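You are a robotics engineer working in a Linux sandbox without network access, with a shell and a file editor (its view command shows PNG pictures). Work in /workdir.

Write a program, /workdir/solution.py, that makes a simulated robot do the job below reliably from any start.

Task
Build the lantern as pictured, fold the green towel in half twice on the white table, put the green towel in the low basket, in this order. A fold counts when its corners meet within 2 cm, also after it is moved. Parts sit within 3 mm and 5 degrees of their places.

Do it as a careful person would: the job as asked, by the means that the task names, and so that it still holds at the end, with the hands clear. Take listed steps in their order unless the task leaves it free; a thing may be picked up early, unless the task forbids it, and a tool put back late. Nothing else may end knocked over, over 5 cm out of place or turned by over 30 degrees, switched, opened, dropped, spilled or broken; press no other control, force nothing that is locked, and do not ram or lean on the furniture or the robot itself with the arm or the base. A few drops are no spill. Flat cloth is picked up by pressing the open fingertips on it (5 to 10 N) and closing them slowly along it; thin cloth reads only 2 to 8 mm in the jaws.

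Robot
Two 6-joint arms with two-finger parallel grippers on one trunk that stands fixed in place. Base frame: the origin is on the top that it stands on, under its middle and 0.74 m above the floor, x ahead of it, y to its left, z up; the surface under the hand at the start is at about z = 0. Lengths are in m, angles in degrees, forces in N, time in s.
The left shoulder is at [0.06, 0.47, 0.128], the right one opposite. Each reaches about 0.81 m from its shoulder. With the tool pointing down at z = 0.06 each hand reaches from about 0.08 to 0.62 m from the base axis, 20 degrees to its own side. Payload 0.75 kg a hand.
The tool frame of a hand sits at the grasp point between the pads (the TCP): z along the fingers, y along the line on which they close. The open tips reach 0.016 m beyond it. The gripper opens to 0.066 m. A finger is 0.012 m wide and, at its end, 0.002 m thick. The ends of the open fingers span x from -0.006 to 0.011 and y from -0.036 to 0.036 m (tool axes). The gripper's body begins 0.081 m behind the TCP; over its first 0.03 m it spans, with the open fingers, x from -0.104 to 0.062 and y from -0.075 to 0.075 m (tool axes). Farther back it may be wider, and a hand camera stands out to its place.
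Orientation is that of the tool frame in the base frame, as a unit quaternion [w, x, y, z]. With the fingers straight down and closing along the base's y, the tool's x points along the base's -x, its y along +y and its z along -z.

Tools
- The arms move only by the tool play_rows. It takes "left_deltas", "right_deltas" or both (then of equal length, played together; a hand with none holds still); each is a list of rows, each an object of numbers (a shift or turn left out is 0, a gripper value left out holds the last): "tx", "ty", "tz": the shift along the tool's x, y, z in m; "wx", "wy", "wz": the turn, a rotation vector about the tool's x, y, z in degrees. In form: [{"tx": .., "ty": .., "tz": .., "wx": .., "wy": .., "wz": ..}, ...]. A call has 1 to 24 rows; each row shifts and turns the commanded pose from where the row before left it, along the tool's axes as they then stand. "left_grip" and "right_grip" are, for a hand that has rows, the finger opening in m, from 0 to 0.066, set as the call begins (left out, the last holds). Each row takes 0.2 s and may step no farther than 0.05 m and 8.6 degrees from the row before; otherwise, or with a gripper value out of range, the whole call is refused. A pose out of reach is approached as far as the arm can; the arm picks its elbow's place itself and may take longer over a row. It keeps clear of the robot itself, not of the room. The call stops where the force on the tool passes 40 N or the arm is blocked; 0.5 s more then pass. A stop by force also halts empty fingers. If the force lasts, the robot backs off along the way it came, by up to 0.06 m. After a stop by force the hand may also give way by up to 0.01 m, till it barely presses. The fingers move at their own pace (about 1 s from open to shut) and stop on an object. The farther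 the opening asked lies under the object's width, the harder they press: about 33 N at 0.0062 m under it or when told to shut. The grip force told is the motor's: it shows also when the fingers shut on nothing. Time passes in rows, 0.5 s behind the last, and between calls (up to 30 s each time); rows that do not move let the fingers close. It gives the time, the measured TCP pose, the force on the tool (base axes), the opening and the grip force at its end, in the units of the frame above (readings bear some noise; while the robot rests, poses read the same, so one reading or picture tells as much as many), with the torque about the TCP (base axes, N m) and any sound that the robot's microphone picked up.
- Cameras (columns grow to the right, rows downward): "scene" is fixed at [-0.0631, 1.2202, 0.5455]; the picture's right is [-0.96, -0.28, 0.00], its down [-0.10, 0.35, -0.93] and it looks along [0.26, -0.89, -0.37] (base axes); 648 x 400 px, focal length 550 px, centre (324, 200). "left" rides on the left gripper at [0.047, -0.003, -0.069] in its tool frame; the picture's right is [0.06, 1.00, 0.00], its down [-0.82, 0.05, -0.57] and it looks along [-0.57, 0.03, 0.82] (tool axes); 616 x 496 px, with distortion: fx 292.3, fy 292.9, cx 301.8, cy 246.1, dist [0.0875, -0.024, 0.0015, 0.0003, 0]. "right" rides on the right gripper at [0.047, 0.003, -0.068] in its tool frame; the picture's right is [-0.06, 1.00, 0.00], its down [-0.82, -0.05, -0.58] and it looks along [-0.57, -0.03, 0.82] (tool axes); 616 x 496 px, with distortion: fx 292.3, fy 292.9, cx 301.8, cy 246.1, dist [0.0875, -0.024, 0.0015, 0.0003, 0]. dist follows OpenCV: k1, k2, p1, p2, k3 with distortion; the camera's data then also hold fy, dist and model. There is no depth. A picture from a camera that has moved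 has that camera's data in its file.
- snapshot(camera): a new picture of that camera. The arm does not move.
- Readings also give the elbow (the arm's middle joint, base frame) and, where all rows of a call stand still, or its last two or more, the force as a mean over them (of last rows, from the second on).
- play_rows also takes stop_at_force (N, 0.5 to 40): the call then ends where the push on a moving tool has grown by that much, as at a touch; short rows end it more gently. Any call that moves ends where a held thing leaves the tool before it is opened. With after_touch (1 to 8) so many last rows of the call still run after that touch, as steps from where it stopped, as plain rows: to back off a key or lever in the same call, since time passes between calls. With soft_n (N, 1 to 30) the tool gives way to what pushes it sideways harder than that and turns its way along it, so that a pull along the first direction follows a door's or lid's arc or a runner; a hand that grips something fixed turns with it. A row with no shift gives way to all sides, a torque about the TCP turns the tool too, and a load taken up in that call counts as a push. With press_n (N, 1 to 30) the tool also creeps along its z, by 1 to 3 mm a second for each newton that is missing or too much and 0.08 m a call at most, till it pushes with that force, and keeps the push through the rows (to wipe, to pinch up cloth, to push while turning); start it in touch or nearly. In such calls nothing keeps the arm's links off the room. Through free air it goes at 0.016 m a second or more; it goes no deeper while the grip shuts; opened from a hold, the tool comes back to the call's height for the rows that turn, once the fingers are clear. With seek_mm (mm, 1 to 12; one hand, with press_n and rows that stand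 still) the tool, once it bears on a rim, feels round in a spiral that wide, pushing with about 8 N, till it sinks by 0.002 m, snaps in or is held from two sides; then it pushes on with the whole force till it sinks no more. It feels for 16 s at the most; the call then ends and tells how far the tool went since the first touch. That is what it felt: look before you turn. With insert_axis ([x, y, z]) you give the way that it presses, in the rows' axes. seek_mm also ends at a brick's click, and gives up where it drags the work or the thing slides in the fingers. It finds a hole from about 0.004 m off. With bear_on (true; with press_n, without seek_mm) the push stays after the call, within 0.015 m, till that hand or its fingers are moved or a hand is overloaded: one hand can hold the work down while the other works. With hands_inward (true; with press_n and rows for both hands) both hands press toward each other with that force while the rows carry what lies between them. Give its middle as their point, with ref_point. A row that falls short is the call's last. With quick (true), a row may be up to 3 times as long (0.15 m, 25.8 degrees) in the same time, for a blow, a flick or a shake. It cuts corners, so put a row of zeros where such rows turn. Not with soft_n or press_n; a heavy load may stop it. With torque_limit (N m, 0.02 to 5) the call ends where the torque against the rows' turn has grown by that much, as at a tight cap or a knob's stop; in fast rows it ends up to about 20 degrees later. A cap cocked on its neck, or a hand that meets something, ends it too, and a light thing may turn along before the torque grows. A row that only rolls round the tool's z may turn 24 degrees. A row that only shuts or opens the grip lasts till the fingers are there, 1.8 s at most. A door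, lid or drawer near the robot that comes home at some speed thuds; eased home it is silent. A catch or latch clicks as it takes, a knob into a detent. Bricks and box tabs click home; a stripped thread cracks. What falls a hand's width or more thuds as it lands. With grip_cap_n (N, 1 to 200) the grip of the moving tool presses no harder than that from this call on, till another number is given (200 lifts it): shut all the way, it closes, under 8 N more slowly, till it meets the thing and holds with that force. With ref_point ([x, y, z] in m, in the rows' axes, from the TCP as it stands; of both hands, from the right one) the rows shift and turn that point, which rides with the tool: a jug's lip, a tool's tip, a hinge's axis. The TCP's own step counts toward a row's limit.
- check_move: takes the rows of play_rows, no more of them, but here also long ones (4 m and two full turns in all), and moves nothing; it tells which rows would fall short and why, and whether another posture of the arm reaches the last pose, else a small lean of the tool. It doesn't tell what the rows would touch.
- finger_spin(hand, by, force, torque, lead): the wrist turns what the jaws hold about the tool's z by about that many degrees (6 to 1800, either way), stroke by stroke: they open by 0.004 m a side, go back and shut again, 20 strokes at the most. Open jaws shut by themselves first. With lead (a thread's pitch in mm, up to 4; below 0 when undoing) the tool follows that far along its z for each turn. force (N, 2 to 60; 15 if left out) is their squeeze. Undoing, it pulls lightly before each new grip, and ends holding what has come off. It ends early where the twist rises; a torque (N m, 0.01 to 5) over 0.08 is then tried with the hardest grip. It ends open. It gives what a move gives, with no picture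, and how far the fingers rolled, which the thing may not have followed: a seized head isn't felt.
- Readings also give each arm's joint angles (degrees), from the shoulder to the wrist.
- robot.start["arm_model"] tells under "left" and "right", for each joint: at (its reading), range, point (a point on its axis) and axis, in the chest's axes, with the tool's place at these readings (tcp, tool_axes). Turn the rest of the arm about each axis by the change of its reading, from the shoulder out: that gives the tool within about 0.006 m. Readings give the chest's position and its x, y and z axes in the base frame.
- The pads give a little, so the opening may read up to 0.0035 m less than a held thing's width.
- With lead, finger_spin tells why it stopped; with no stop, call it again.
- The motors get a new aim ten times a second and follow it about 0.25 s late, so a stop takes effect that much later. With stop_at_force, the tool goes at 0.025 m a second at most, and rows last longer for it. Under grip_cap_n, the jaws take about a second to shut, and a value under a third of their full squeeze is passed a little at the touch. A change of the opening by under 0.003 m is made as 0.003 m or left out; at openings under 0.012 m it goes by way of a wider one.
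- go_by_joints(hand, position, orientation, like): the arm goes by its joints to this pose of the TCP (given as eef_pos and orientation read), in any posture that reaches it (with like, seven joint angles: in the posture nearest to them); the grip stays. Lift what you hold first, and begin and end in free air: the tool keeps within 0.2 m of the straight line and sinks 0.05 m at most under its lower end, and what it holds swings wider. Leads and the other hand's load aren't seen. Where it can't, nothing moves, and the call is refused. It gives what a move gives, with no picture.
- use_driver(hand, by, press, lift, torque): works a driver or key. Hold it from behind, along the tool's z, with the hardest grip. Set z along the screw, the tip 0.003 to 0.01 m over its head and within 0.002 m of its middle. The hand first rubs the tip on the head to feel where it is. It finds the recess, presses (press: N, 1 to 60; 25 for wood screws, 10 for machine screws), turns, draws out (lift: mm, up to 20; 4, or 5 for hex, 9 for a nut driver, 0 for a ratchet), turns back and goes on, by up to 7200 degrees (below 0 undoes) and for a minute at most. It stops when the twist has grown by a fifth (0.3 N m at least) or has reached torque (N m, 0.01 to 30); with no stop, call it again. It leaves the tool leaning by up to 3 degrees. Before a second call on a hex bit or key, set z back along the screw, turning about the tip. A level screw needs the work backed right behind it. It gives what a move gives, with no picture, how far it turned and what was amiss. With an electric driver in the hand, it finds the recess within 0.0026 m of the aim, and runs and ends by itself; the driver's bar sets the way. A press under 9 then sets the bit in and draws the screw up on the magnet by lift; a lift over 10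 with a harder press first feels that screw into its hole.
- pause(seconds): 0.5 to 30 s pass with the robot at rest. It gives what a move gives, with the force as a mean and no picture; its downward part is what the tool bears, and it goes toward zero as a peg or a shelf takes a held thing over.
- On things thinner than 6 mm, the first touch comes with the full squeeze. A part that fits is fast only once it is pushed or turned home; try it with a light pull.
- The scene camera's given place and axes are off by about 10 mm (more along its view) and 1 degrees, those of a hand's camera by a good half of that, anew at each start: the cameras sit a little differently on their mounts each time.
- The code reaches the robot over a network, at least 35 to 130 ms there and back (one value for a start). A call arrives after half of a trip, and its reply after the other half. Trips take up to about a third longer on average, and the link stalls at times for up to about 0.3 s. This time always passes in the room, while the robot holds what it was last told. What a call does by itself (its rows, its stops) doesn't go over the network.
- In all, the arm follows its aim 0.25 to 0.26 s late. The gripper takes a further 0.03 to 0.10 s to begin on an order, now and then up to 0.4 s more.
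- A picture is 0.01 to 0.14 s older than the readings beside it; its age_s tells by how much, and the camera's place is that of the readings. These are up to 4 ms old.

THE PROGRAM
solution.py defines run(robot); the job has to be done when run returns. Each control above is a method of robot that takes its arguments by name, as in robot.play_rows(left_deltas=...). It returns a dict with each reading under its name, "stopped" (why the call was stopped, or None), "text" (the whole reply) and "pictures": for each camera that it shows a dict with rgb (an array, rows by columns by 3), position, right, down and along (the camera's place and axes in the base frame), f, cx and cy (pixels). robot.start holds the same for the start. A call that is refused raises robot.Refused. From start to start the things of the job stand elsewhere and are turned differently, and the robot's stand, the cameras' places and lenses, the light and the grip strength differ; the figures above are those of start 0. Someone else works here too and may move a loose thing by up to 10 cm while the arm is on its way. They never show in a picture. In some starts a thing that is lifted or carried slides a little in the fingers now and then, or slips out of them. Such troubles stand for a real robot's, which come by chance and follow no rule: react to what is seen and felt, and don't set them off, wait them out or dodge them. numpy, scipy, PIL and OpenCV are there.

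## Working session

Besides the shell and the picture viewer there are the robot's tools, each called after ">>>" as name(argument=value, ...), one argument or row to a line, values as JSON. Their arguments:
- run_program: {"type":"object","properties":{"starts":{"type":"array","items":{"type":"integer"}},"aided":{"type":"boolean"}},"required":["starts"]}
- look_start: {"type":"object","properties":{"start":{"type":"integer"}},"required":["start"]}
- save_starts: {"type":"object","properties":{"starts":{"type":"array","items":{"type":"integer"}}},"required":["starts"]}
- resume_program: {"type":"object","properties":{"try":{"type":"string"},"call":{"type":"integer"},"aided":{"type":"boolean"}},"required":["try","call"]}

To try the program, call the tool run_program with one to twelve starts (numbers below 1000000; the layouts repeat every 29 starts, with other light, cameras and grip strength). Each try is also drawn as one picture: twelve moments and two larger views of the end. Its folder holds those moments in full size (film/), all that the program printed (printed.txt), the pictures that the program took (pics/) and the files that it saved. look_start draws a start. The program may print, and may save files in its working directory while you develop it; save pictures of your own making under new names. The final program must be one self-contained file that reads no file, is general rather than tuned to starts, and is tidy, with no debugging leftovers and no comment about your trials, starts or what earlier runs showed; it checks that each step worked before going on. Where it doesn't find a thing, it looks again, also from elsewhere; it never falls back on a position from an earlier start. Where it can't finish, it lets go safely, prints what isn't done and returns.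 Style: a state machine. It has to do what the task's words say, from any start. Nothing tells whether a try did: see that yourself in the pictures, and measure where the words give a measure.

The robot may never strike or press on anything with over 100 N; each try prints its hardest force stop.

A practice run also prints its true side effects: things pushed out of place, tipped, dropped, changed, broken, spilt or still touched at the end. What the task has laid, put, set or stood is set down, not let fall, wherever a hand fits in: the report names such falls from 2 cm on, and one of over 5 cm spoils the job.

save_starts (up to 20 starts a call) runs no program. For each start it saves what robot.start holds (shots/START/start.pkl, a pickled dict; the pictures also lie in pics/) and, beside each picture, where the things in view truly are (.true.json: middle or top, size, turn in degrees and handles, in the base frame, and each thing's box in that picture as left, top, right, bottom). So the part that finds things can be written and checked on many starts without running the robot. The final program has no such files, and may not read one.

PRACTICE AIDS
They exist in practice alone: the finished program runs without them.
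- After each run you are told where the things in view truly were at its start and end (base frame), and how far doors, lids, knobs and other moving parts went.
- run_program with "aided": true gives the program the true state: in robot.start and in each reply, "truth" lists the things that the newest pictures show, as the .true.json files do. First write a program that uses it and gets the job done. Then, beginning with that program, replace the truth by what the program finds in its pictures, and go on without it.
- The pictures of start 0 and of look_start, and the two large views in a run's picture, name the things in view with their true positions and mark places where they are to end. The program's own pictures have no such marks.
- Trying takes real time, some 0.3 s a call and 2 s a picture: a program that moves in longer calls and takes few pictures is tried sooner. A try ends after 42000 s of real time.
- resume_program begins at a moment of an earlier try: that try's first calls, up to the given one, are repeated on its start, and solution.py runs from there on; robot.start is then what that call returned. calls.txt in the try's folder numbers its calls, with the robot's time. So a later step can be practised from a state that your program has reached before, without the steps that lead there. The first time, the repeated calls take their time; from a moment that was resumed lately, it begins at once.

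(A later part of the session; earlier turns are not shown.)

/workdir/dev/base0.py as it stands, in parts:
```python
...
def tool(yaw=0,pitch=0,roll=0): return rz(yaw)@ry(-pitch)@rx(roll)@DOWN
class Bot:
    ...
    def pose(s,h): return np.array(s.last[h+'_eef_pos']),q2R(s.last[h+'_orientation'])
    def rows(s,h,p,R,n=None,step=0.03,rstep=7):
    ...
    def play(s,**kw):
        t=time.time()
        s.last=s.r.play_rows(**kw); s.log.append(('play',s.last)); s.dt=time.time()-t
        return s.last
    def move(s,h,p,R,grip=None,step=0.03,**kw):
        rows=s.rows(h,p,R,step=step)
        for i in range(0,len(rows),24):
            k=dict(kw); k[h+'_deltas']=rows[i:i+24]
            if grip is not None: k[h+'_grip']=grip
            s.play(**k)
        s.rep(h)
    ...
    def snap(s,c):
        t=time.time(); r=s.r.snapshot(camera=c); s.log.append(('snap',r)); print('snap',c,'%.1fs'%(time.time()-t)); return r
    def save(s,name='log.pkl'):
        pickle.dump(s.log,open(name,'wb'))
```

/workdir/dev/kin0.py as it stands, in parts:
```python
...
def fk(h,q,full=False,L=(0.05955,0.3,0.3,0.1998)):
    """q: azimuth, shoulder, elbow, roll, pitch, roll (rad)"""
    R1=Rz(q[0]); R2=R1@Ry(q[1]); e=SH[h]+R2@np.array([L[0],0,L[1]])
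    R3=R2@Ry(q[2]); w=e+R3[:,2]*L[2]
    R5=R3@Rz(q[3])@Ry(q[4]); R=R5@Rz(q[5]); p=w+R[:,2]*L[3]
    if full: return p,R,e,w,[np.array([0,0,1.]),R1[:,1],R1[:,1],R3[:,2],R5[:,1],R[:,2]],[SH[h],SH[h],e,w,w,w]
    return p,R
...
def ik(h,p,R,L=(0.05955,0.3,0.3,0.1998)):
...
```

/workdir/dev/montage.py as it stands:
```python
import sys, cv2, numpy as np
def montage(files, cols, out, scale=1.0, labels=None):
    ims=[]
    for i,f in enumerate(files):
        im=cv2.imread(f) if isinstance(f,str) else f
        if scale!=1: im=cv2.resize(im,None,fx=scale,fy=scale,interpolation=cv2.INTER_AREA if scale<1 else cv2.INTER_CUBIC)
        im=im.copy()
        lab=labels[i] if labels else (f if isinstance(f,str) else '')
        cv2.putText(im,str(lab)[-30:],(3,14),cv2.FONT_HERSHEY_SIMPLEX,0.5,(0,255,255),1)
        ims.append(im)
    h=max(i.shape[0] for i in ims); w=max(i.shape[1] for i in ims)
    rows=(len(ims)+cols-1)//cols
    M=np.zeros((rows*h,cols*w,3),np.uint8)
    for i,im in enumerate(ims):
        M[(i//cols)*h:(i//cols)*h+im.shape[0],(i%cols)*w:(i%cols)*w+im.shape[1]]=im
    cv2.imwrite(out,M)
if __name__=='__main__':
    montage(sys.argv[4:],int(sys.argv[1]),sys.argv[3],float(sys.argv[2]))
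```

View /workdir/out/m.png

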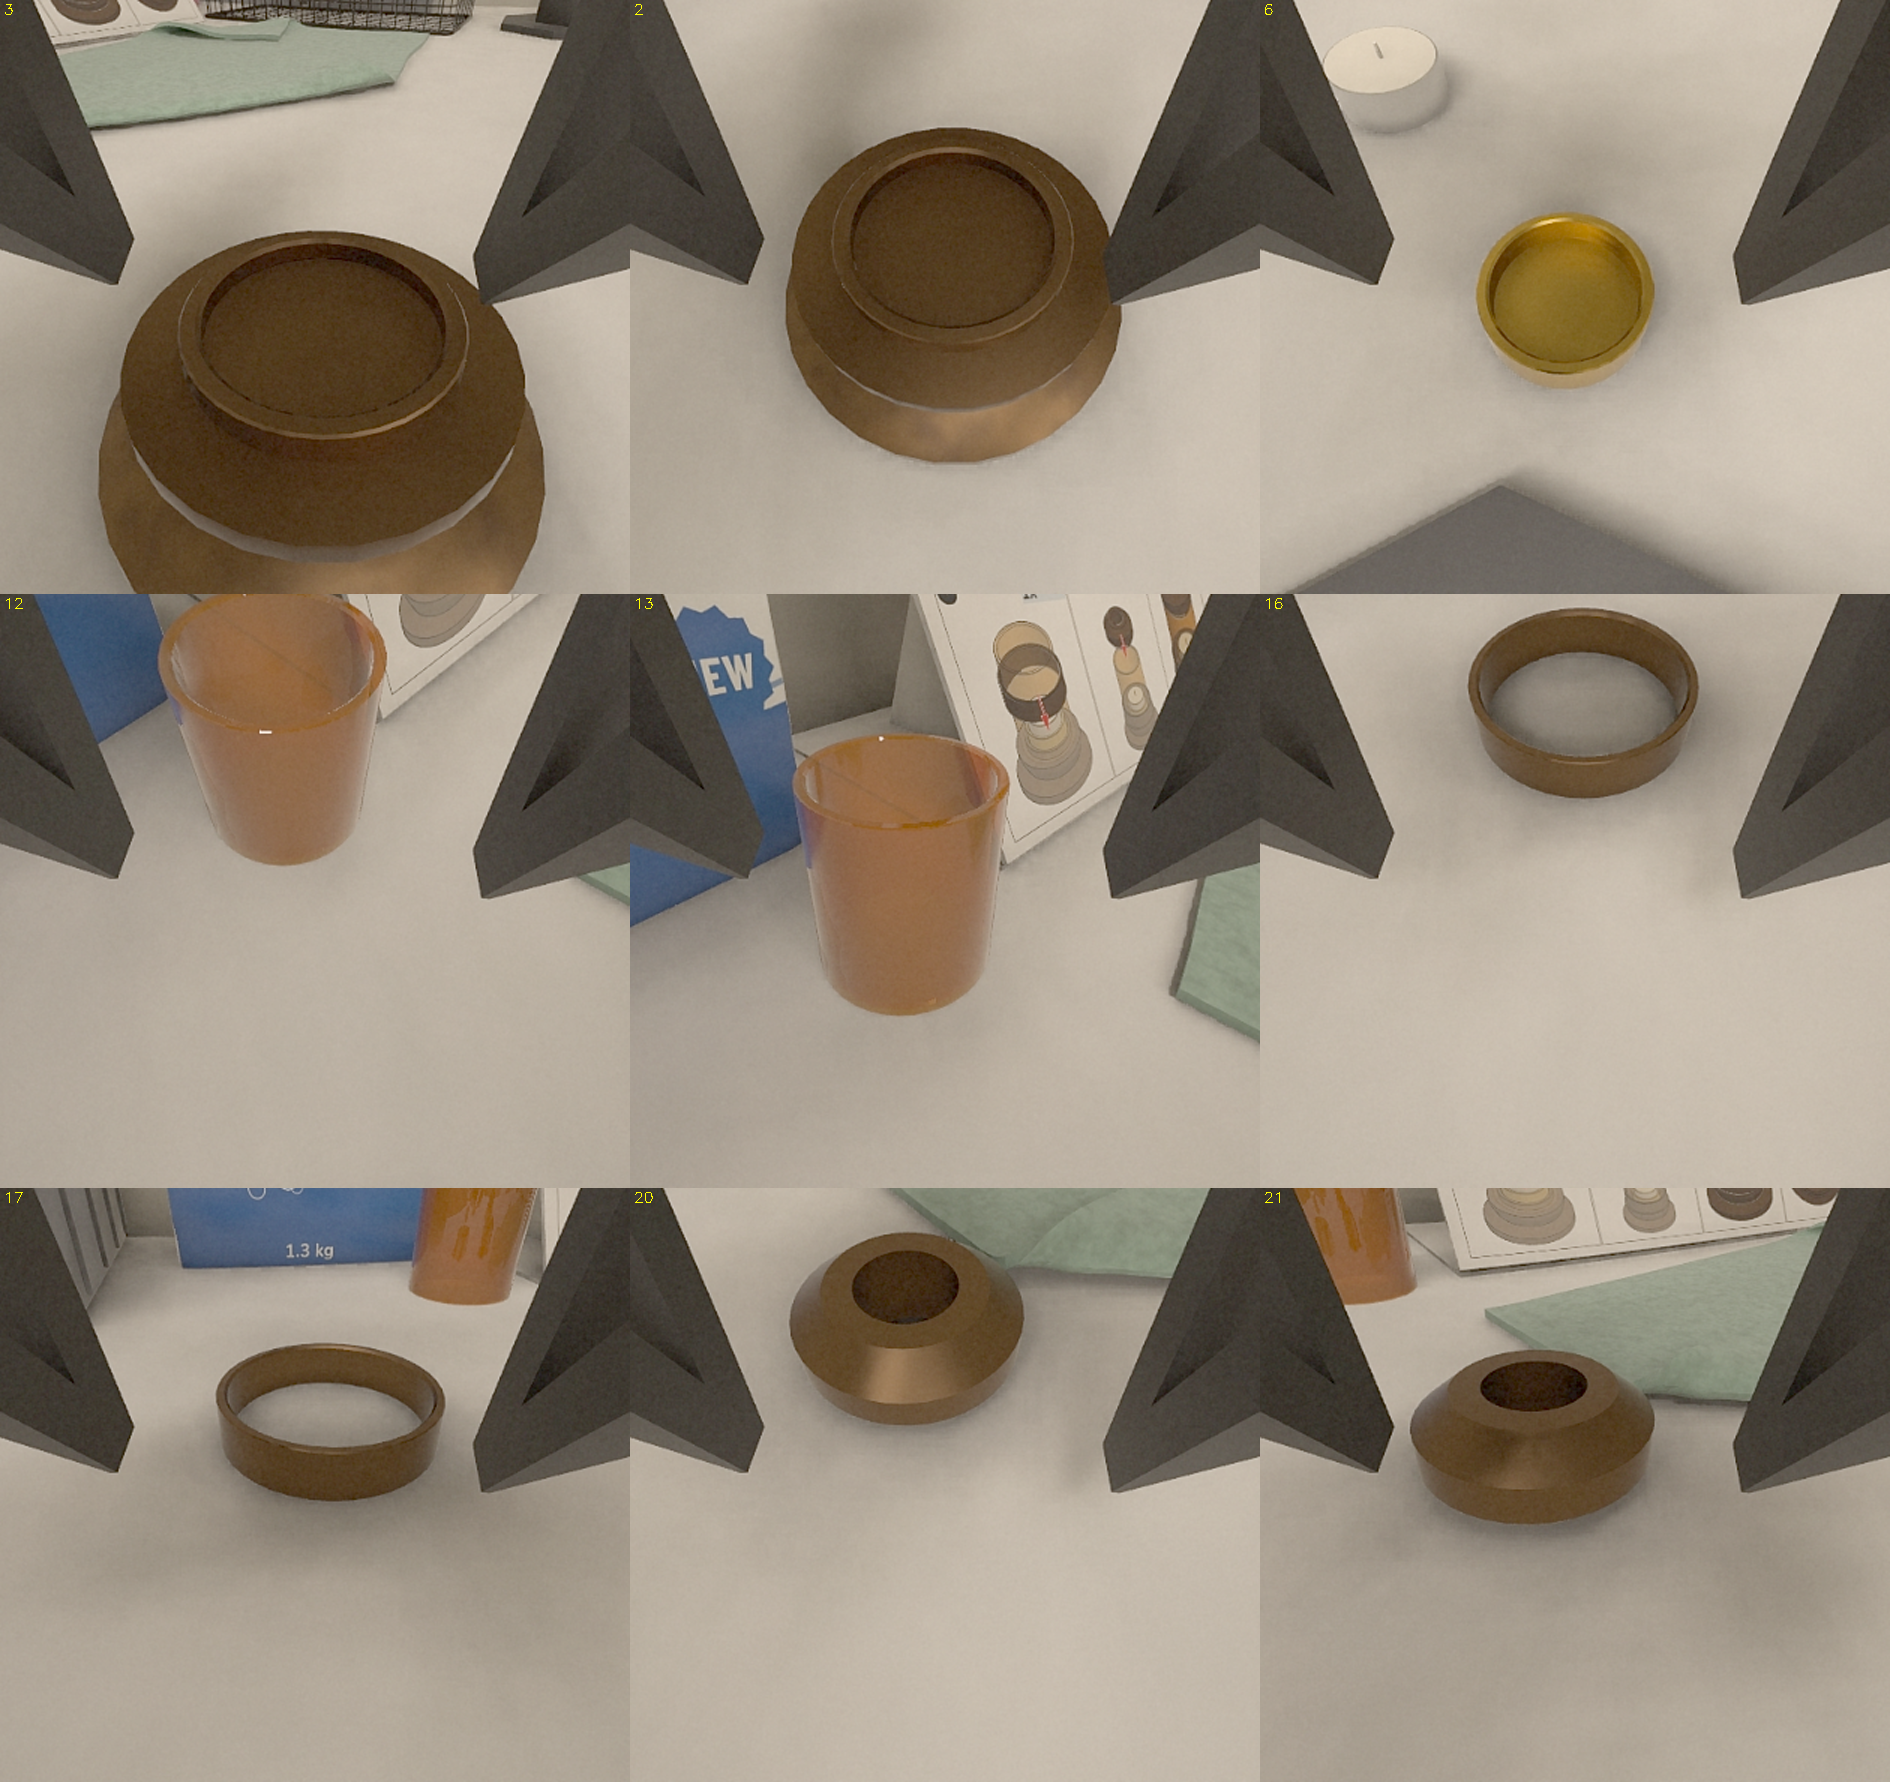

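```bash
cd /workdir; cat dev/base0.py dev/kin0.py > solution.py; cat >> solution.py <<'EOF'
def run(robot):
    b=Bot(robot); h='left'
    b.move('right',[0.3,-0.3,0.25],tool(30,0))
    b.move(h,[0.28,0.27,0.10],tool(-42,0))
    def show(tag):
        qc=ik(h,*b.cmd[h]); qm=ik(h,*b.pose(h))
        print(tag,'dq',np.degrees(qm-qc).round(2),'qm-q0',np.degrees(qm-q0).round(2),'p',(b.pose(h)[0]*1e3).round(1),'F',b.last[h+'_ft_force'])
    q0=ik(h,*b.cmd[h]); show('init')
    def goq(q):
        p,R=fk(h,q); b.play(**{h+'_deltas':b.rows(h,p,R)})
    for j in [0,1,2,3,4,5]:
        for d in [2,2.1,2.2,2.4,2.2,2.0,1.8,1.6,1.4,1.2,1.0,0.5,0]:
            q=q0.copy(); q[j]+=np.radians(d); goq(q); show(f'j{j} {d}')
    for i in range(3):
        b.last=robot.pause(seconds=1.0); show('pause')
    b.save()
EOF
```

```text
(no output)
```

>>> run_program(
  starts=[3],
)

```text
start 3: the program ran to its end; ended at 67 s after 83 calls; force stops 0; side effects: none; picture: runs/005_start3/film.png
truly, at the start (base frame, m): lantern foot middle [0.16, 0.188, 0.015], turned -140.0 degrees; lantern cup middle [0.196, 0.399, 0.007], turned -122.0 degrees; lantern tealight middle [0.301, 0.423, 0.009], turned 57.0 degrees; lantern glass middle [0.573, 0.171, 0.035], turned -159.0 degrees; lantern band middle [0.435, 0.295, 0.008], turned 22.0 degrees; lantern crown middle [0.373, 0.164, 0.013], turned -96.0 degrees; green towel middle [0.371, -0.112, 0.004], its own corners [[0.238, -0.346, 0.003], [0.378, -0.221, 0.008], [0.489, 0.13, 0.003], [0.402, -0.053, 0.008]], 81% lying open; white table top [0.35, -0.1, 0.0], turned -90.0 degrees; low basket top [0.398, -0.463, 0.004], turned -91.0 degrees; leaflet middle [0.647, -0.104, 0.133], turned -94.0 degrees;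 laundry powder box middle [0.7, 0.25, 0.118], turned -90.0 degrees; low basket middle [0.398, -0.463, 0.034], turned -91.0 degrees; parts bin middle [0.65, 0.46, 0.063], turned -90.0 degrees
truly, at the end (base frame, m): lantern foot middle [0.16, 0.188, 0.015], turned -140.0 degrees; lantern cup middle [0.196, 0.399, 0.007], turned -122.0 degrees; lantern tealight middle [0.301, 0.423, 0.009], turned 57.0 degrees; lantern glass middle [0.573, 0.171, 0.035], turned -159.0 degrees; lantern band middle [0.435, 0.295, 0.008], turned 22.0 degrees; lantern crown middle [0.373, 0.164, 0.013], turned -96.0 degrees; green towel middle [0.371, -0.112, 0.004], its own corners [[0.238, -0.346, 0.003], [0.378, -0.221, 0.008], [0.489, 0.13, 0.003], [0.402, -0.053, 0.008]], 81% lying open; white table top [0.35, -0.1, 0.0], turned -90.0 degrees; low basket top [0.398, -0.463, 0.004], turned -91.0 degrees; low basket middle [0.398, -0.463, 0.034], turned -91.0 degrees; laundry powder box middle [0.7, 0.25, 0.118], turned -90.0 degrees; parts bin middle [0.395, -0.66, 0.063], turned -90.0 degrees; lid middle [0.7, -0.45, 0.249], turned -90.0 degrees; parts bin middle [0.65, 0.46, 0.063], turned -90.0 degrees; leaflet middle [0.647, -0.104, 0.133], turned -94.0 degrees; fabric softener middle [0.7, -0.45, 0.132], turned -90.0 degrees
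  0.05  0.06 -0.1   0.12] qm-q0 [0.05 0.18 0.05 0.06 0.9  0.12] p [277.7 272.7  98.9] F [0.6, -0.7, -0.6]
j4 0.5 dq [ 0.02  0.15  0.07  0.05 -0.21 -0.06] qm-q0 [ 0.02  0.15  0.07  0.05  0.29 -0.06] p [279.1 271.2  98.9] F [0.9, -0.4, -0.6]
j4 0 dq [ 0.02  0.17  0.03  0.05  0.31 -0.06] qm-q0 [ 0.02  0.17  0.03  0.05  0.31 -0.06] p [279.2 271.1  99. ] F [-3.1, 1.9, 0.6]
j5 2 dq [ 0.02  0.1   0.1   0.04 -0.31  0.05] qm-q0 [ 0.02  0.1   0.1   0.04 -0.31  2.05] p [280.5 269.9  99. ] F [0.0, -0.3, -1.0]
j5 2.1 dq [ 0.02  0.1   0.1   0.04 -0.31 -0.05] qm-q0 [ 0.02  0.1   0.1   0.04 -0.31  2.05] p [280.5 269.9  99. ] F [-0.9, 0.1, -0.2]
j5 2.2 dq [ 0.04  0.1   0.08  0.04 -0.29 -0.13] qm-q0 [ 0.04  0.1   0.08  0.04 -0.29  2.07] p [280.6 269.9  99.1] F [0.5, 0.5, 0.0]
j5 2.4 dq [ 0.04  0.1   0.08  0.04 -0.29 -0.08] qm-q0 [ 0.04  0.1   0.08  0.04 -0.29  2.32] p [280.6 269.9  99.1] F [1.5, -0.4, -1.1]
j5 2.2 dq [ 0.04  0.1   0.08  0.04 -0.29  0.12] qm-q0 [ 0.04  0.1   0.08  0.04 -0.29  2.32] p [280.6 269.9  99.1] F [0.3, 0.3, 1.0]
j5 2.0 dq [ 0.02  0.12  0.06  0.04 -0.29  0.31] qm-q0 [ 0.02  0.12  0.06  0.04 -0.29  2.31] p [280.6 269.8  99.1] F [0.9, -1.0, -0.2]
j5 1.8 dq [ 0.02  0.12  0.06  0.04 -0.29  0.25] qm-q0 [ 0.02  0.12  0.06  0.04 -0.29  2.05] p [280.6 269.8  99.1] F [0.0, -1.0, -0.2]
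j5 1.6 dq [ 0.01  0.1   0.08  0.04 -0.29  0.44] qm-q0 [ 0.01  0.1   0.08  0.04 -0.29  2.04] p [280.5 269.8  99.1] F [1.4, -2.1, 0.2]
j5 1.4 dq [ 0.02  0.09  0.09  0.04 -0.29  0.4 ] qm-q0 [ 0.02  0.09  0.09  0.04 -0.29  1.8 ] p [280.5 269.9  99.1] F [2.7, -1.4, 1.3]
j5 1.2 dq [-0.05  0.12  0.06  0.16 -0.25  0.22] qm-q0 [-0.05  0.12  0.06  0.16 -0.25  1.42] p [280.5 269.9  99.1] F [2.6, -2.0, 0.1]
j5 1.0 dq [-0.06  0.1   0.08  0.16 -0.25  0.4 ] qm-q0 [-0.06  0.1   0.08  0.16 -0.25  1.4 ] p [280.4 269.9  99.1] F [2.6, -2.4, 0.0]
j5 0.5 dq [-0.06  0.1   0.08  0.17 -0.25  0.29] qm-q0 [-0.06  0.1   0.08  0.17 -0.25  0.79] p [280.4 269.9  99.1] F [2.0, -2.1, -0.6]
j5 0 dq [ 0.01  0.05  0.13  0.05 -0.29  0.19] qm-q0 [ 0.01  0.05  0.13  0.05 -0.29  0.19] p [280.3 270.   99.1] F [1.5, -0.9, -0.6]
pause dq [ 0.01  0.05  0.13  0.05 -0.29  0.19] qm-q0 [ 0.01  0.05  0.13  0.05 -0.29  0.19] p [280.3 270.   99.1] F [2.0, -1.4, -1.4]
pause dq [ 0.01  0.02  0.15  0.05 -0.28  0.19] qm-q0 [ 0.01  0.02  0.15  0.05 -0.28  0.19] p [280.2 270.1  99.2] F [1.1, -1.8, -1.2]
pause dq [ 0.01  0.02  0.15  0.05 -0.28  0.19] qm-q0 [ 0.01  0.02  0.15  0.05 -0.28  0.19] p [280.2 270.1  99.2] F [0.6, -1.1, -1.8]
```

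```bash
cd /workdir; sed -n 3,70p runs/005_start3/printed.txt | cut -c1-170
```

```text
init dq [ 0.04  0.5  -0.51  0.02  0.27 -0.61] qm-q0 [ 0.04  0.5  -0.51  0.02  0.27 -0.61] p [281.5 269.   99.8] F [4.6, -4.2, 0.2]
j0 2 dq [-0.39  0.46 -0.25  0.22  0.24 -0.36] qm-q0 [ 1.61  0.46 -0.25  0.22  0.24 -0.36] p [286.3 276.5  98.8] F [4.4, -4.6, 1.3]
j0 2.1 dq [-0.38  0.45 -0.22  0.22  0.21 -0.25] qm-q0 [ 1.72  0.45 -0.22  0.22  0.21 -0.25] p [286.6 277.   98.7] F [3.5, -3.3, -0.1]
j0 2.2 dq [-0.33  0.42 -0.21  0.23  0.23 -0.1 ] qm-q0 [ 1.87  0.42 -0.21  0.23  0.23 -0.1 ] p [287.  277.7  98.8] F [2.6, -3.1, -0.5]
j0 2.4 dq [-0.19  0.39 -0.17  0.11  0.19  0.04] qm-q0 [ 2.21  0.39 -0.17  0.11  0.19  0.04] p [287.9 278.8  98.8] F [1.4, -1.1, -1.0]
j0 2.2 dq [ 0.01  0.38 -0.18  0.11  0.21  0.04] qm-q0 [ 2.21  0.38 -0.18  0.11  0.21  0.04] p [287.9 278.8  98.9] F [0.4, -0.9, -0.8]
j0 2.0 dq [ 0.09  0.38 -0.19  0.11  0.21 -0.08] qm-q0 [ 2.09  0.38 -0.19  0.11  0.21 -0.08] p [287.5 278.3  98.9] F [0.1, -0.7, -0.6]
j0 1.8 dq [ 0.22  0.36 -0.14  0.15  0.08 -0.06] qm-q0 [ 2.02  0.36 -0.14  0.15  0.08 -0.06] p [287.5 278.   98.8] F [1.8, -1.9, -1.1]
j0 1.6 dq [ 0.2   0.34 -0.12  0.15  0.08 -0.02] qm-q0 [ 1.8   0.34 -0.12  0.15  0.08 -0.02] p [286.7 277.2  98.8] F [1.2, 0.0, -1.3]
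j0 1.4 dq [ 0.24  0.3  -0.14  0.15  0.14 -0.04] qm-q0 [ 1.64  0.3  -0.14  0.15  0.14 -0.04] p [286.1 276.6  99.1] F [1.6, -0.6, -1.1]
j0 1.2 dq [ 0.25  0.33 -0.2   0.15  0.16 -0.02] qm-q0 [ 1.45  0.33 -0.2   0.15  0.16 -0.02] p [285.6 275.7  99.2] F [0.3, -0.2, -1.3]
j0 1.0 dq [ 0.19  0.35 -0.16  0.15  0.1  -0.13] qm-q0 [ 1.19  0.35 -0.16  0.15  0.1  -0.13] p [284.7 274.7  98.9] F [0.5, 0.7, -2.0]
j0 0.5 dq [ 0.19  0.36 -0.27  0.15  0.21  0.1 ] qm-q0 [ 0.69  0.36 -0.27  0.15  0.21  0.1 ] p [283.2 272.6  99.4] F [1.3, -0.6, 0.7]
j0 0 dq [ 0.23  0.36 -0.2   0.15  0.14  0.01] qm-q0 [ 0.23  0.36 -0.2   0.15  0.14  0.01] p [281.5 270.9  99.1] F [-0.6, -0.3, 0.2]
j1 2 dq [ 0.04 -0.47 -0.17  0.18 -0.2  -0.21] qm-q0 [ 0.04  1.53 -0.17  0.18 -0.2  -0.21] p [281.1 270.   92.8] F [-0.3, 0.5, 1.7]
j1 2.1 dq [ 0.05 -0.49 -0.19  0.13 -0.15 -0.17] qm-q0 [ 0.05  1.61 -0.19  0.13 -0.15 -0.17] p [281.  270.   92.5] F [0.0, 0.5, 1.8]
j1 2.2 dq [ 0.14 -0.59 -0.11  0.01 -0.27 -0.03] qm-q0 [ 0.14  1.61 -0.11  0.01 -0.27 -0.03] p [281.  270.1  92.1] F [1.0, -1.5, 3.0]
j1 2.4 dq [ 0.06 -0.63 -0.07 -0.03 -0.36 -0.09] qm-q0 [ 0.06  1.77 -0.07 -0.03 -0.36 -0.09] p [280.6 269.7  91.1] F [0.4, 0.7, 1.9]
j1 2.2 dq [ 0.02 -0.37 -0.09  0.04 -0.25 -0.17] qm-q0 [ 0.02  1.83 -0.09  0.04 -0.25 -0.17] p [280.4 269.9  90.9] F [-0.9, 0.4, 0.8]
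j1 2.0 dq [-0.04 -0.12 -0.12  0.18  0.02 -0.28] qm-q0 [-0.04  1.88 -0.12  0.18  0.02 -0.28] p [279.9 270.6  90.8] F [-1.5, 2.1, 0.4]
j1 1.8 dq [ 0.01  0.01 -0.04  0.11 -0.13 -0.21] qm-q0 [ 0.01  1.81 -0.04  0.11 -0.13 -0.21] p [280.  270.5  90.8] F [2.2, -2.3, -0.8]
j1 1.6 dq [ 0.01  0.22 -0.03  0.11 -0.15 -0.21] qm-q0 [ 0.01  1.82 -0.03  0.11 -0.15 -0.21] p [280.  270.5  90.7] F [2.3, -2.4, 0.4]
j1 1.4 dq [ 0.01  0.38 -0.01  0.11 -0.13 -0.21] qm-q0 [ 0.01  1.78 -0.01  0.11 -0.13 -0.21] p [279.9 270.6  90.8] F [1.1, -2.7, -1.1]
j1 1.2 dq [ 0.    0.56 -0.05  0.08 -0.32 -0.2 ] qm-q0 [ 0.    1.76 -0.05  0.08 -0.32 -0.2 ] p [280.5 269.9  91.1] F [4.0, -3.7, -1.2]
j1 1.0 dq [-0.05  0.48 -0.02  0.18 -0.29 -0.3 ] qm-q0 [-0.05  1.48 -0.02  0.18 -0.29 -0.3 ] p [280.4 270.   92.4] F [3.1, -2.7, -3.2]
j1 0.5 dq [ 0.03  0.59 -0.02  0.08 -0.31 -0.17] qm-q0 [ 0.03  1.09 -0.02  0.08 -0.31 -0.17] p [280.7 269.9  94.4] F [3.2, -4.0, -1.5]
j1 0 dq [ 0.    0.78 -0.1   0.05 -0.17 -0.18] qm-q0 [ 0.    0.78 -0.1   0.05 -0.17 -0.18] p [280.7 269.6  96.4] F [2.5, -3.1, -3.1]
j2 2 dq [-0.01  0.57 -0.51  0.06 -0.32 -0.2 ] qm-q0 [-0.01  0.57  1.49  0.06 -0.32 -0.2 ] p [274.2 275.5  90.2] F [4.1, -3.5, -0.2]
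j2 2.1 dq [-0.03  0.68 -0.44  0.11 -0.09 -0.25] qm-q0 [-0.03  0.68  1.66  0.11 -0.09 -0.25] p [272.8 276.8  88.9] F [4.7, -4.0, 1.3]
j2 2.2 dq [-0.04  0.62 -0.4   0.11 -0.16 -0.26] qm-q0 [-0.04  0.62  1.8   0.11 -0.16 -0.26] p [272.4 277.1  88.6] F [4.9, -3.9, 0.4]
j2 2.4 dq [-0.03  0.41 -0.28  0.11 -0.27 -0.25] qm-q0 [-0.03  0.41  2.12  0.11 -0.27 -0.25] p [271.4 278.1  88.2] F [4.7, -5.1, 0.3]
j2 2.2 dq [-0.03  0.41 -0.08  0.11 -0.27 -0.25] qm-q0 [-0.03  0.41  2.12  0.11 -0.27 -0.25] p [271.4 278.1  88.2] F [2.8, -2.7, -1.1]
j2 2.0 dq [-0.01  0.36  0.15  0.11 -0.26 -0.23] qm-q0 [-0.01  0.36  2.15  0.11 -0.26 -0.23] p [271.3 278.3  88.3] F [0.1, -0.6, -2.4]
j2 1.8 dq [-0.01  0.3   0.31  0.07 -0.05 -0.2 ] qm-q0 [-0.01  0.3   2.11  0.07 -0.05 -0.2 ] p [270.9 278.5  88.8] F [-1.3, 1.3, -3.0]
j2 1.6 dq [ 0.    0.33  0.4   0.07  0.04 -0.19] qm-q0 [ 0.    0.33  2.    0.07  0.04 -0.19] p [271.2 278.3  89.2] F [-0.4, 0.8, -3.4]
j2 1.4 dq [ 0.    0.4   0.29  0.04  0.01 -0.18] qm-q0 [ 0.    0.4   1.69  0.04  0.01 -0.18] p [272.5 277.   90.2] F [-1.4, 1.4, -2.1]
j2 1.2 dq [-0.02  0.4   0.39  0.09  0.02 -0.22] qm-q0 [-0.02  0.4   1.59  0.09  0.02 -0.22] p [273.  276.6  90.7] F [-1.4, -0.1, -3.7]
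j2 1.0 dq [ 0.02  0.36  0.36  0.06  0.03 -0.17] qm-q0 [ 0.02  0.36  1.36  0.06  0.03 -0.17] p [274.1 275.8  91.9] F [-0.1, 1.2, -3.4]
j2 0.5 dq [-0.02  0.37  0.3   0.01  0.07 -0.08] qm-q0 [-0.02  0.37  0.8   0.01  0.07 -0.08] p [276.2 273.4  94.4] F [-2.3, 1.0, -2.4]
j2 0 dq [-0.01  0.31  0.62  0.01 -0.31 -0.07] qm-q0 [-0.01  0.31  0.62  0.01 -0.31 -0.07] p [278.  271.8  95.5] F [1.0, 0.7, -2.3]
j3 2 dq [ 0.05  0.32  0.37 -0.16 -0.17 -0.06] qm-q0 [ 0.05  0.32  0.37  1.84 -0.17 -0.06] p [282.8 275.6  96.7] F [0.6, -0.5, -3.2]
j3 2.1 dq [ 0.11  0.33  0.33 -0.26 -0.15  0.2 ] qm-q0 [ 0.11  0.33  0.33  1.84 -0.15  0.2 ] p [283.1 275.7  96.8] F [1.0, -1.3, -2.2]
j3 2.2 dq [ 0.02  0.25  0.37 -0.07 -0.13  0.03] qm-q0 [ 0.02  0.25  0.37  2.13 -0.13  0.03] p [283.2 276.2  97.1] F [-1.8, 0.4, -3.5]
j3 2.4 dq [ 0.05  0.23  0.35 -0.28 -0.08  0.02] qm-q0 [ 0.05  0.23  0.35  2.12 -0.08  0.02] p [283.3 276.3  97.3] F [-0.7, 0.2, -3.3]
j3 2.2 dq [ 0.06  0.23  0.32 -0.08 -0.06  0.03] qm-q0 [ 0.06  0.23  0.32  2.12 -0.06  0.03] p [283.4 276.3  97.4] F [-0.9, 1.1, -3.5]
j3 2.0 dq [ 0.06  0.24  0.27  0.12 -0.02  0.03] qm-q0 [ 0.06  0.24  0.27  2.12 -0.02  0.03] p [283.5 276.2  97.6] F [-0.7, -0.6, -3.8]
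j3 1.8 dq [0.09 0.28 0.18 0.04 0.06 0.09] qm-q0 [0.09 0.28 0.18 1.84 0.06 0.09] p [283.2 275.5  97.8] F [0.4, 0.7, -1.3]
j3 1.6 dq [ 0.12  0.19  0.25  0.16 -0.08  0.15] qm-q0 [ 0.12  0.19  0.25  1.76 -0.08  0.15] p [283.2 275.4  97.9] F [0.3, -0.7, -2.0]
j3 1.4 dq [ 0.12  0.21  0.21  0.36 -0.06  0.15] qm-q0 [ 0.12  0.21  0.21  1.76 -0.06  0.15] p [283.3 275.3  98. ] F [1.2, -0.5, -1.5]
j3 1.2 dq [ 0.09  0.25  0.21  0.28 -0.06 -0.12] qm-q0 [ 0.09  0.25  0.21  1.48 -0.06 -0.12] p [282.6 274.5  97.8] F [0.2, 0.3, -1.8]
j3 1.0 dq [ 0.09  0.22  0.21  0.36 -0.08 -0.06] qm-q0 [ 0.09  0.22  0.21  1.36 -0.08 -0.06] p [282.4 274.2  97.9] F [1.4, -1.2, -1.0]
j3 0.5 dq [ 0.04  0.19  0.2   0.33 -0.1  -0.03] qm-q0 [ 0.04  0.19  0.2   0.83 -0.1  -0.03] p [281.2 272.7  98.1] F [2.1, -1.2, -0.8]
j3 0 dq [ 0.05  0.19  0.2   0.31 -0.15  0.  ] qm-q0 [ 0.05  0.19  0.2   0.31 -0.15  0.  ] p [280.3 271.4  98.1] F [0.2, 0.1, -1.3]
j4 2 dq [ 0.05  0.2   0.17  0.05 -0.26  0.12] qm-q0 [0.05 0.2  0.17 0.05 1.74 0.12] p [275.  275.1  98.3] F [-0.7, 1.1, -2.2]
j4 2.1 dq [ 0.02  0.23  0.12  0.12 -0.19 -0.04] qm-q0 [ 0.02  0.23  0.12  0.12  1.91 -0.04] p [274.8 275.4  98.4] F [-1.2, -1.5, 0.0]
j4 2.2 dq [ 0.02  0.22  0.11  0.12 -0.27 -0.04] qm-q0 [ 0.02  0.22  0.11  0.12  1.93 -0.04] p [274.8 275.4  98.5] F [2.4, -2.0, -0.7]
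j4 2.4 dq [ 0.03  0.19  0.14  0.12 -0.48 -0.04] qm-q0 [ 0.03  0.19  0.14  0.12  1.92 -0.04] p [274.7 275.5  98.5] F [3.2, -2.0, -2.9]
j4 2.2 dq [ 0.03  0.18  0.13  0.12 -0.26 -0.04] qm-q0 [ 0.03  0.18  0.13  0.12  1.94 -0.04] p [274.7 275.5  98.6] F [0.3, -0.5, -0.8]
j4 2.0 dq [ 0.01  0.19  0.1   0.12 -0.03 -0.05] qm-q0 [ 0.01  0.19  0.1   0.12  1.97 -0.05] p [274.7 275.4  98.7] F [1.4, -0.7, -1.9]
j4 1.8 dq [ 0.02  0.19  0.08  0.12  0.19 -0.04] qm-q0 [ 0.02  0.19  0.08  0.12  1.99 -0.04] p [274.8 275.4  98.8] F [-2.1, 3.0, -0.8]
j4 1.6 dq [ 0.08  0.13  0.13  0.07 -0.12  0.04] qm-q0 [0.08 0.13 0.13 0.07 1.48 0.04] p [276.  274.5  98.8] F [0.5, -1.3, -1.1]
j4 1.4 dq [0.08 0.12 0.12 0.07 0.1  0.04] qm-q0 [0.08 0.12 0.12 0.07 1.5  0.04] p [276.  274.5  98.9] F [-0.2, 1.4, -0.4]
j4 1.2 dq [0.08 0.17 0.05 0.07 0.33 0.04] qm-q0 [0.08 0.17 0.05 0.07 1.53 0.04] p [276.2 274.3  99. ] F [-1.8, 2.6, -1.1]
j4 1.0 dq [ 0.05  0.18  0.05  0.06 -0.1   0.12] qm-q0 [0.05 0.18 0.05 0.06 0.9  0.12] p [277.7 272.7  98.9] F [0.6, -0.7, -0.6]
j4 0.5 dq [ 0.02  0.15  0.07  0.05 -0.21 -0.06] qm-q0 [ 0.02  0.15  0.07  0.05  0.29 -0.06] p [279.1 271.2  98.9] F [0.9, -0.4, -0.6]
j4 0 dq [ 0.02  0.17  0.03  0.05  0.31 -0.06] qm-q0 [ 0.02  0.17  0.03  0.05  0.31 -0.06] p [279.2 271.1  99. ] F [-3.1, 1.9, 0.6]
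j5 2 dq [ 0.02  0.1   0.1   0.04 -0.31  0.05] qm-q0 [ 0.02  0.1   0.1   0.04 -0.31  2.05] p [280.5 269.9  99. ] F [0.0, -0.3, -1.0]
j5 2.1 dq [ 0.02  0.1   0.1   0.04 -0.31 -0.05] qm-q0 [ 0.02  0.1   0.1   0.04 -0.31  2.05] p [280.5 269.9  99. ] F [-0.9, 0.1, -0.2]
```

```bash
cd /workdir; cat dev/base0.py dev/kin0.py > solution.py; cat >> solution.py <<'EOF'
def ok(h,p,R):
    q=ik(h,p,R)
    if q is None: return False
    d=np.degrees(q)
    return -95<d[1]<65 and 30<d[2]<165 and 20<d[4]<120 and abs(d[3])<70 and abs(d[5])<150
def run(robot):
    b=Bot(robot); h='left'
    rng=np.random.default_rng(1)
    b.move('right',[0.3,-0.3,0.25],tool(30,0))
    def goq(h,p,R,grip=None):
        q0=ik(h,*b.cmd[h]); q1=ik(h,p,R); n=int(max(2,np.ceil(np.abs(np.degrees(q1-q0)).sum()/7.5/1.3),np.ceil(np.linalg.norm(b.cmd[h][0]-p)/0.03)))
        rows=[]
        for i in range(n): rows+=b.rows(h,*fk(h,q0+(q1-q0)*(i+1)/n),step=0.045,rstep=8)
        rows+=[dict(tx=0.)]*2
        for i in range(0,len(rows),24):
            k={h+'_deltas':rows[i:i+24]}
            if grip is not None: k[h+'_grip']=grip
            b.play(**k)
        b.log.append(('cmd',dict(h=h,p=p,R=R)))
    P=[]
    while len(P)<45:
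        tgt=np.array([rng.uniform(0.25,0.42),rng.uniform(0.2,0.35),0])
        yaw=rng.uniform(-100,30); pitch=rng.uniform(-20,25); roll=rng.uniform(-15,15)
        R=tool(yaw,pitch,roll); z=rng.uniform(0.13,0.27)
        look=R@np.array([-0.3,0,0.95]); cam=tgt-look*(z+0.07)/-look[2]
        p=cam-R@np.array([0.047,0,-0.068])
        if ok(h,p,R) and p[0]<0.45 and np.hypot(p[0],p[1])>0.25 and np.hypot(p[0]-0.06,p[1]-0.47)>0.16 and p[2]>0.12: P.append((yaw,p,R))
    P.sort(key=lambda a:a[0])
    for _,p,R in P: goq(h,p,R); b.snap(h)
    p,R=np.array([0.27,0.31,0.17]),tool(-35,0); q0=ik(h,p,R)
    for j in range(6):
        for s in (1,-1):
            q=q0.copy(); q[j]+=s*0.1; goq(h,*fk(h,q)); goq(h,p,R); b.snap(h)
    goq(h,np.array([0.15,0.15,0.10]),tool(-70,-5))
    for g in [0.066,0.055,0.045,0.035,0.02,0.01,0.0]:
        b.play(left_deltas=[dict(tx=0.)]*5,left_grip=g); b.snap(h)
    goq(h,np.array([0.25,0.47,0.2]),tool(0,0),grip=0.066)
    h='right'; P=[]
    while len(P)<25:
        tgt=np.array([rng.uniform(0.25,0.40),rng.uniform(0.1,0.25),0])
        yaw=rng.uniform(30,110); pitch=rng.uniform(-5,30); roll=rng.uniform(-15,15)
        R=tool(yaw,pitch,roll); z=rng.uniform(0.13,0.27)
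        look=R@np.array([-0.3,0,0.95]); cam=tgt-look*(z+0.07)/-look[2]
        p=cam-R@np.array([0.047,0,-0.068])
        if ok(h,p,R) and p[0]<0.42 and np.hypot(p[0],p[1])>0.25 and p[2]>0.12: P.append((yaw,p,R))
    P.sort(key=lambda a:a[0])
    for _,p,R in P: goq(h,p,R); b.snap(h)
    goq(h,np.array([0.14,-0.2,0.10]),tool(80,-5))
    for g in [0.066,0.055,0.045,0.035,0.02,0.01,0.0]:
        b.play(right_deltas=[dict(tx=0.)]*5,right_grip=g); b.snap(h)
    b.save()
EOF
sed -i "s/print('snap',c,'%.1fs'%(time.time()-t)); //" solution.py dev/base0.py
```

```text
(no output)
```

>>> run_program(
  starts=[13,42,71],
)

```text
start 13: the program ran to its end; ended at 313 s after 209 calls; force stops 0; side effects: none; picture: runs/006_start13/film.png
truly, at the start (base frame, m): lantern foot middle [0.314, 0.181, 0.015], turned -98.0 degrees; lantern cup middle [0.3, 0.396, 0.007], turned 127.0 degrees; lantern tealight middle [0.38, 0.299, 0.009], turned 3.0 degrees; lantern glass middle [0.47, 0.228, 0.035], turned -88.0 degrees; lantern band middle [0.474, 0.323, 0.008], turned -30.0 degrees; lantern crown middle [0.202, 0.253, 0.013], turned -41.0 degrees; green towel middle [0.387, -0.113, 0.004], its own corners [[0.254, -0.347, 0.003], [0.395, -0.222, 0.008], [0.505, 0.129, 0.003], [0.418, -0.054, 0.008]], 81% lying open; white table top [0.35, -0.1, 0.0], turned -90.0 degrees; low basket top [0.399, -0.453, 0.004], turned -90.0 degrees; leaflet middle [0.648, -0.105, 0.133], turned -93.0 degrees; low basket middle [0.399, -0.453, 0.034], turned -90.0 degrees; laundry powder box middle [0.7, 0.25, 0.118], turned -90.0 degrees
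truly, at the end (base frame, m): lantern foot middle [0.314, 0.181, 0.015], turned -98.0 degrees; lantern cup middle [0.3, 0.396, 0.007], turned 127.0 degrees; lantern tealight middle [0.38, 0.299, 0.009], turned 3.0 degrees; lantern glass middle [0.47, 0.228, 0.035], turned -88.0 degrees; lantern band middle [0.474, 0.323, 0.008], turned -30.0 degrees; lantern crown middle [0.202, 0.253, 0.013], turned -41.0 degrees; green towel middle [0.387, -0.113, 0.004], its own corners [[0.254, -0.347, 0.003], [0.395, -0.222, 0.008], [0.505, 0.129, 0.003], [0.418, -0.054, 0.008]], 81% lying open; white table top [0.35, -0.1, 0.0], turned -90.0 degrees; low basket top [0.399, -0.453, 0.004], turned -90.0 degrees; low basket middle [0.399, -0.453, 0.034], turned -90.0 degrees; parts bin middle [0.65, 0.46, 0.063], turned -90.0 degrees
right t 2.1 cmd [ 0.3  -0.3   0.25] err [1.3 0.7 0.2] rot [ 0.1   0.5  -0.45] F [4.7, 4.0, 3.4] w 0.066 None pics [] 1.2s

start 42: the program ran to its end; ended at 314 s after 209 calls; force stops 0; side effects: none; picture: runs/006_start42/film.png
truly, at the start (base frame, m): lantern foot middle [0.314, 0.181, 0.015], turned -98.0 degrees; lantern cup middle [0.3, 0.396, 0.007], turned 127.0 degrees; lantern tealight middle [0.38, 0.299, 0.009], turned 3.0 degrees; lantern glass middle [0.47, 0.228, 0.035], turned -88.0 degrees; lantern band middle [0.474, 0.323, 0.008], turned -30.0 degrees; lantern crown middle [0.202, 0.253, 0.013], turned -41.0 degrees; green towel middle [0.387, -0.113, 0.004], its own corners [[0.254, -0.347, 0.003], [0.395, -0.222, 0.008], [0.505, 0.129, 0.003], [0.418, -0.054, 0.008]], 81% lying open; white table top [0.35, -0.1, 0.0], turned -90.0 degrees; low basket top [0.399, -0.453, 0.004], turned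 -90.0 degrees; leaflet middle [0.648, -0.105, 0.133], turned -93.0 degrees; low basket middle [0.399, -0.453, 0.034], turned -90.0 degrees; laundry powder box middle [0.7, 0.25, 0.118], turned -90.0 degrees
truly, at the end (base frame, m): lantern foot middle [0.314, 0.181, 0.015], turned -98.0 degrees; lantern cup middle [0.3, 0.396, 0.007], turned 127.0 degrees; lantern tealight middle [0.38, 0.299, 0.009], turned 3.0 degrees; lantern glass middle [0.47, 0.228, 0.035], turned -88.0 degrees; lantern band middle [0.474, 0.323, 0.008], turned -30.0 degrees; lantern crown middle [0.202, 0.253, 0.013], turned -41.0 degrees; green towel middle [0.387, -0.113, 0.004], its own corners [[0.254, -0.347, 0.003], [0.395, -0.222, 0.008], [0.505, 0.129, 0.003], [0.418, -0.054, 0.008]], 81% lying open; white table top [0.35, -0.1, 0.0], turned -90.0 degrees; low basket top [0.399, -0.453, 0.004], turned -90.0 degrees; washing machine start button middle [0.213, 0.745, 0.021], slid to -0.0 (shut 0.0, open 0.002); low basket middle [0.399, -0.453, 0.034], turned -90.0 degrees; parts bin middle [0.65, 0.46, 0.063], turned -90.0 degrees
truly, parts that move: washing machine start button slides from 0 (shut) to 2 (open) mm: -0 at the start, -0 to -0 on the way, -0 at the end; washing machine power button slides from 0 (shut) to 2 (open) mm: -0 at the start, -0 to -0 on the way, -0 at the end
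right t 1.8 cmd [ 0.3  -0.3   0.25] err [ 3.2  2.2 -0.6] rot [ 0.25 -0.05 -0.09] F [4.6, 2.9, 2.4] w 0.066 None pics [] 1.0s

start 71: the program ran to its end; ended at 299 s after 208 calls; force stops 0; side effects: none; picture: runs/006_start71/film.png
truly, at the start (base frame, m): lantern foot middle [0.314, 0.181, 0.015], turned -98.0 degrees; lantern cup middle [0.3, 0.396, 0.007], turned 127.0 degrees; lantern tealight middle [0.38, 0.299, 0.009], turned 3.0 degrees; lantern glass middle [0.47, 0.228, 0.035], turned -88.0 degrees; lantern band middle [0.474, 0.323, 0.008], turned -30.0 degrees; lantern crown middle [0.202, 0.253, 0.013], turned -41.0 degrees; green towel middle [0.387, -0.113, 0.004], its own corners [[0.254, -0.347, 0.003], [0.395, -0.222, 0.008], [0.505, 0.129, 0.003], [0.418, -0.054, 0.008]], 81% lying open; white table top [0.35, -0.1, 0.0], turned -90.0 degrees; low basket top [0.399, -0.453, 0.004], turned -90.0 degrees; leaflet middle [0.648, -0.105, 0.133], turned -93.0 degrees; laundry powder box middle [0.7, 0.25, 0.118], turned -90.0 degrees; parts bin middle [0.65, 0.46, 0.063], turned -90.0 degrees; low basket middle [0.399, -0.453, 0.034], turned -90.0 degrees
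truly, at the end (base frame, m): lantern foot middle [0.314, 0.181, 0.015], turned -98.0 degrees; lantern cup middle [0.3, 0.396, 0.007], turned 127.0 degrees; lantern tealight middle [0.38, 0.299, 0.009], turned 3.0 degrees; lantern glass middle [0.47, 0.228, 0.035], turned -88.0 degrees; lantern band middle [0.474, 0.323, 0.008], turned -30.0 degrees; lantern crown middle [0.202, 0.253, 0.013], turned -41.0 degrees; green towel middle [0.387, -0.113, 0.004], its own corners [[0.254, -0.347, 0.003], [0.395, -0.222, 0.008], [0.505, 0.129, 0.003], [0.418, -0.054, 0.008]], 81% lying open; white table top [0.35, -0.1, 0.0], turned -90.0 degrees; low basket top [0.399, -0.453, 0.004], turned -90.0 degrees; low basket middle [0.399, -0.453, 0.034], turned -90.0 degrees; parts bin middle [0.65, 0.46, 0.063], turned -90.0 degrees
right t 2.0 cmd [ 0.3  -0.3   0.25] err [1.2 1.7 0. ] rot [ 0.22  0.06 -0.09] F [4.7, 3.6, 1.3] w 0.066 None pics [] 1.2s
```

```bash
cd /workdir; df -h . | tail -1; du -sh runs/*; python3 -c "import cv2,scipy,numpy;print(cv2.__version__,scipy.__version__,numpy.__version__)"; pip list 2>/dev/null | head -30
cat > dev/data.py <<'EOF'
import pickle, numpy as np
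def load(run):
    L=pickle.load(open(f'/workdir/runs/{run}/log.pkl','rb')); out=[]; last=None; cmd=None
    for k,r in L:
        if k=='cmd': cmd=r
        elif k!='snap': last=r
        else:
            for c,p in r['pictures'].items(): out.append(dict(cam=c,pic=p,read=last,cmd=cmd))
    return out
EOF
python3 - <<'EOF'
import sys; sys.path.insert(0,'dev')
import cv2, numpy as np
from montage import montage
from data import load
ims=[];
for run in ['006_start13','006_start42','006_start71']:
    D=load(run); print(len(D))
    for i in [5,25,44,57,63,75]: ims.append(cv2.rotate(D[i]['pic']['rgb'][...,::-1].copy(),cv2.ROTATE_180))
montage(ims,6,'out/m.png',0.53,labels=list(range(30)))
EOF
```

```text
/dev/vda        252G  2.0G   80G   3% /
19M	runs/003_start3
36M	runs/004_start3
8.2M	runs/005_start3
135M	runs/006_start13
127M	runs/006_start42
121M	runs/006_start71
4.12.0 1.16.1 2.3.5
96
96
96
```

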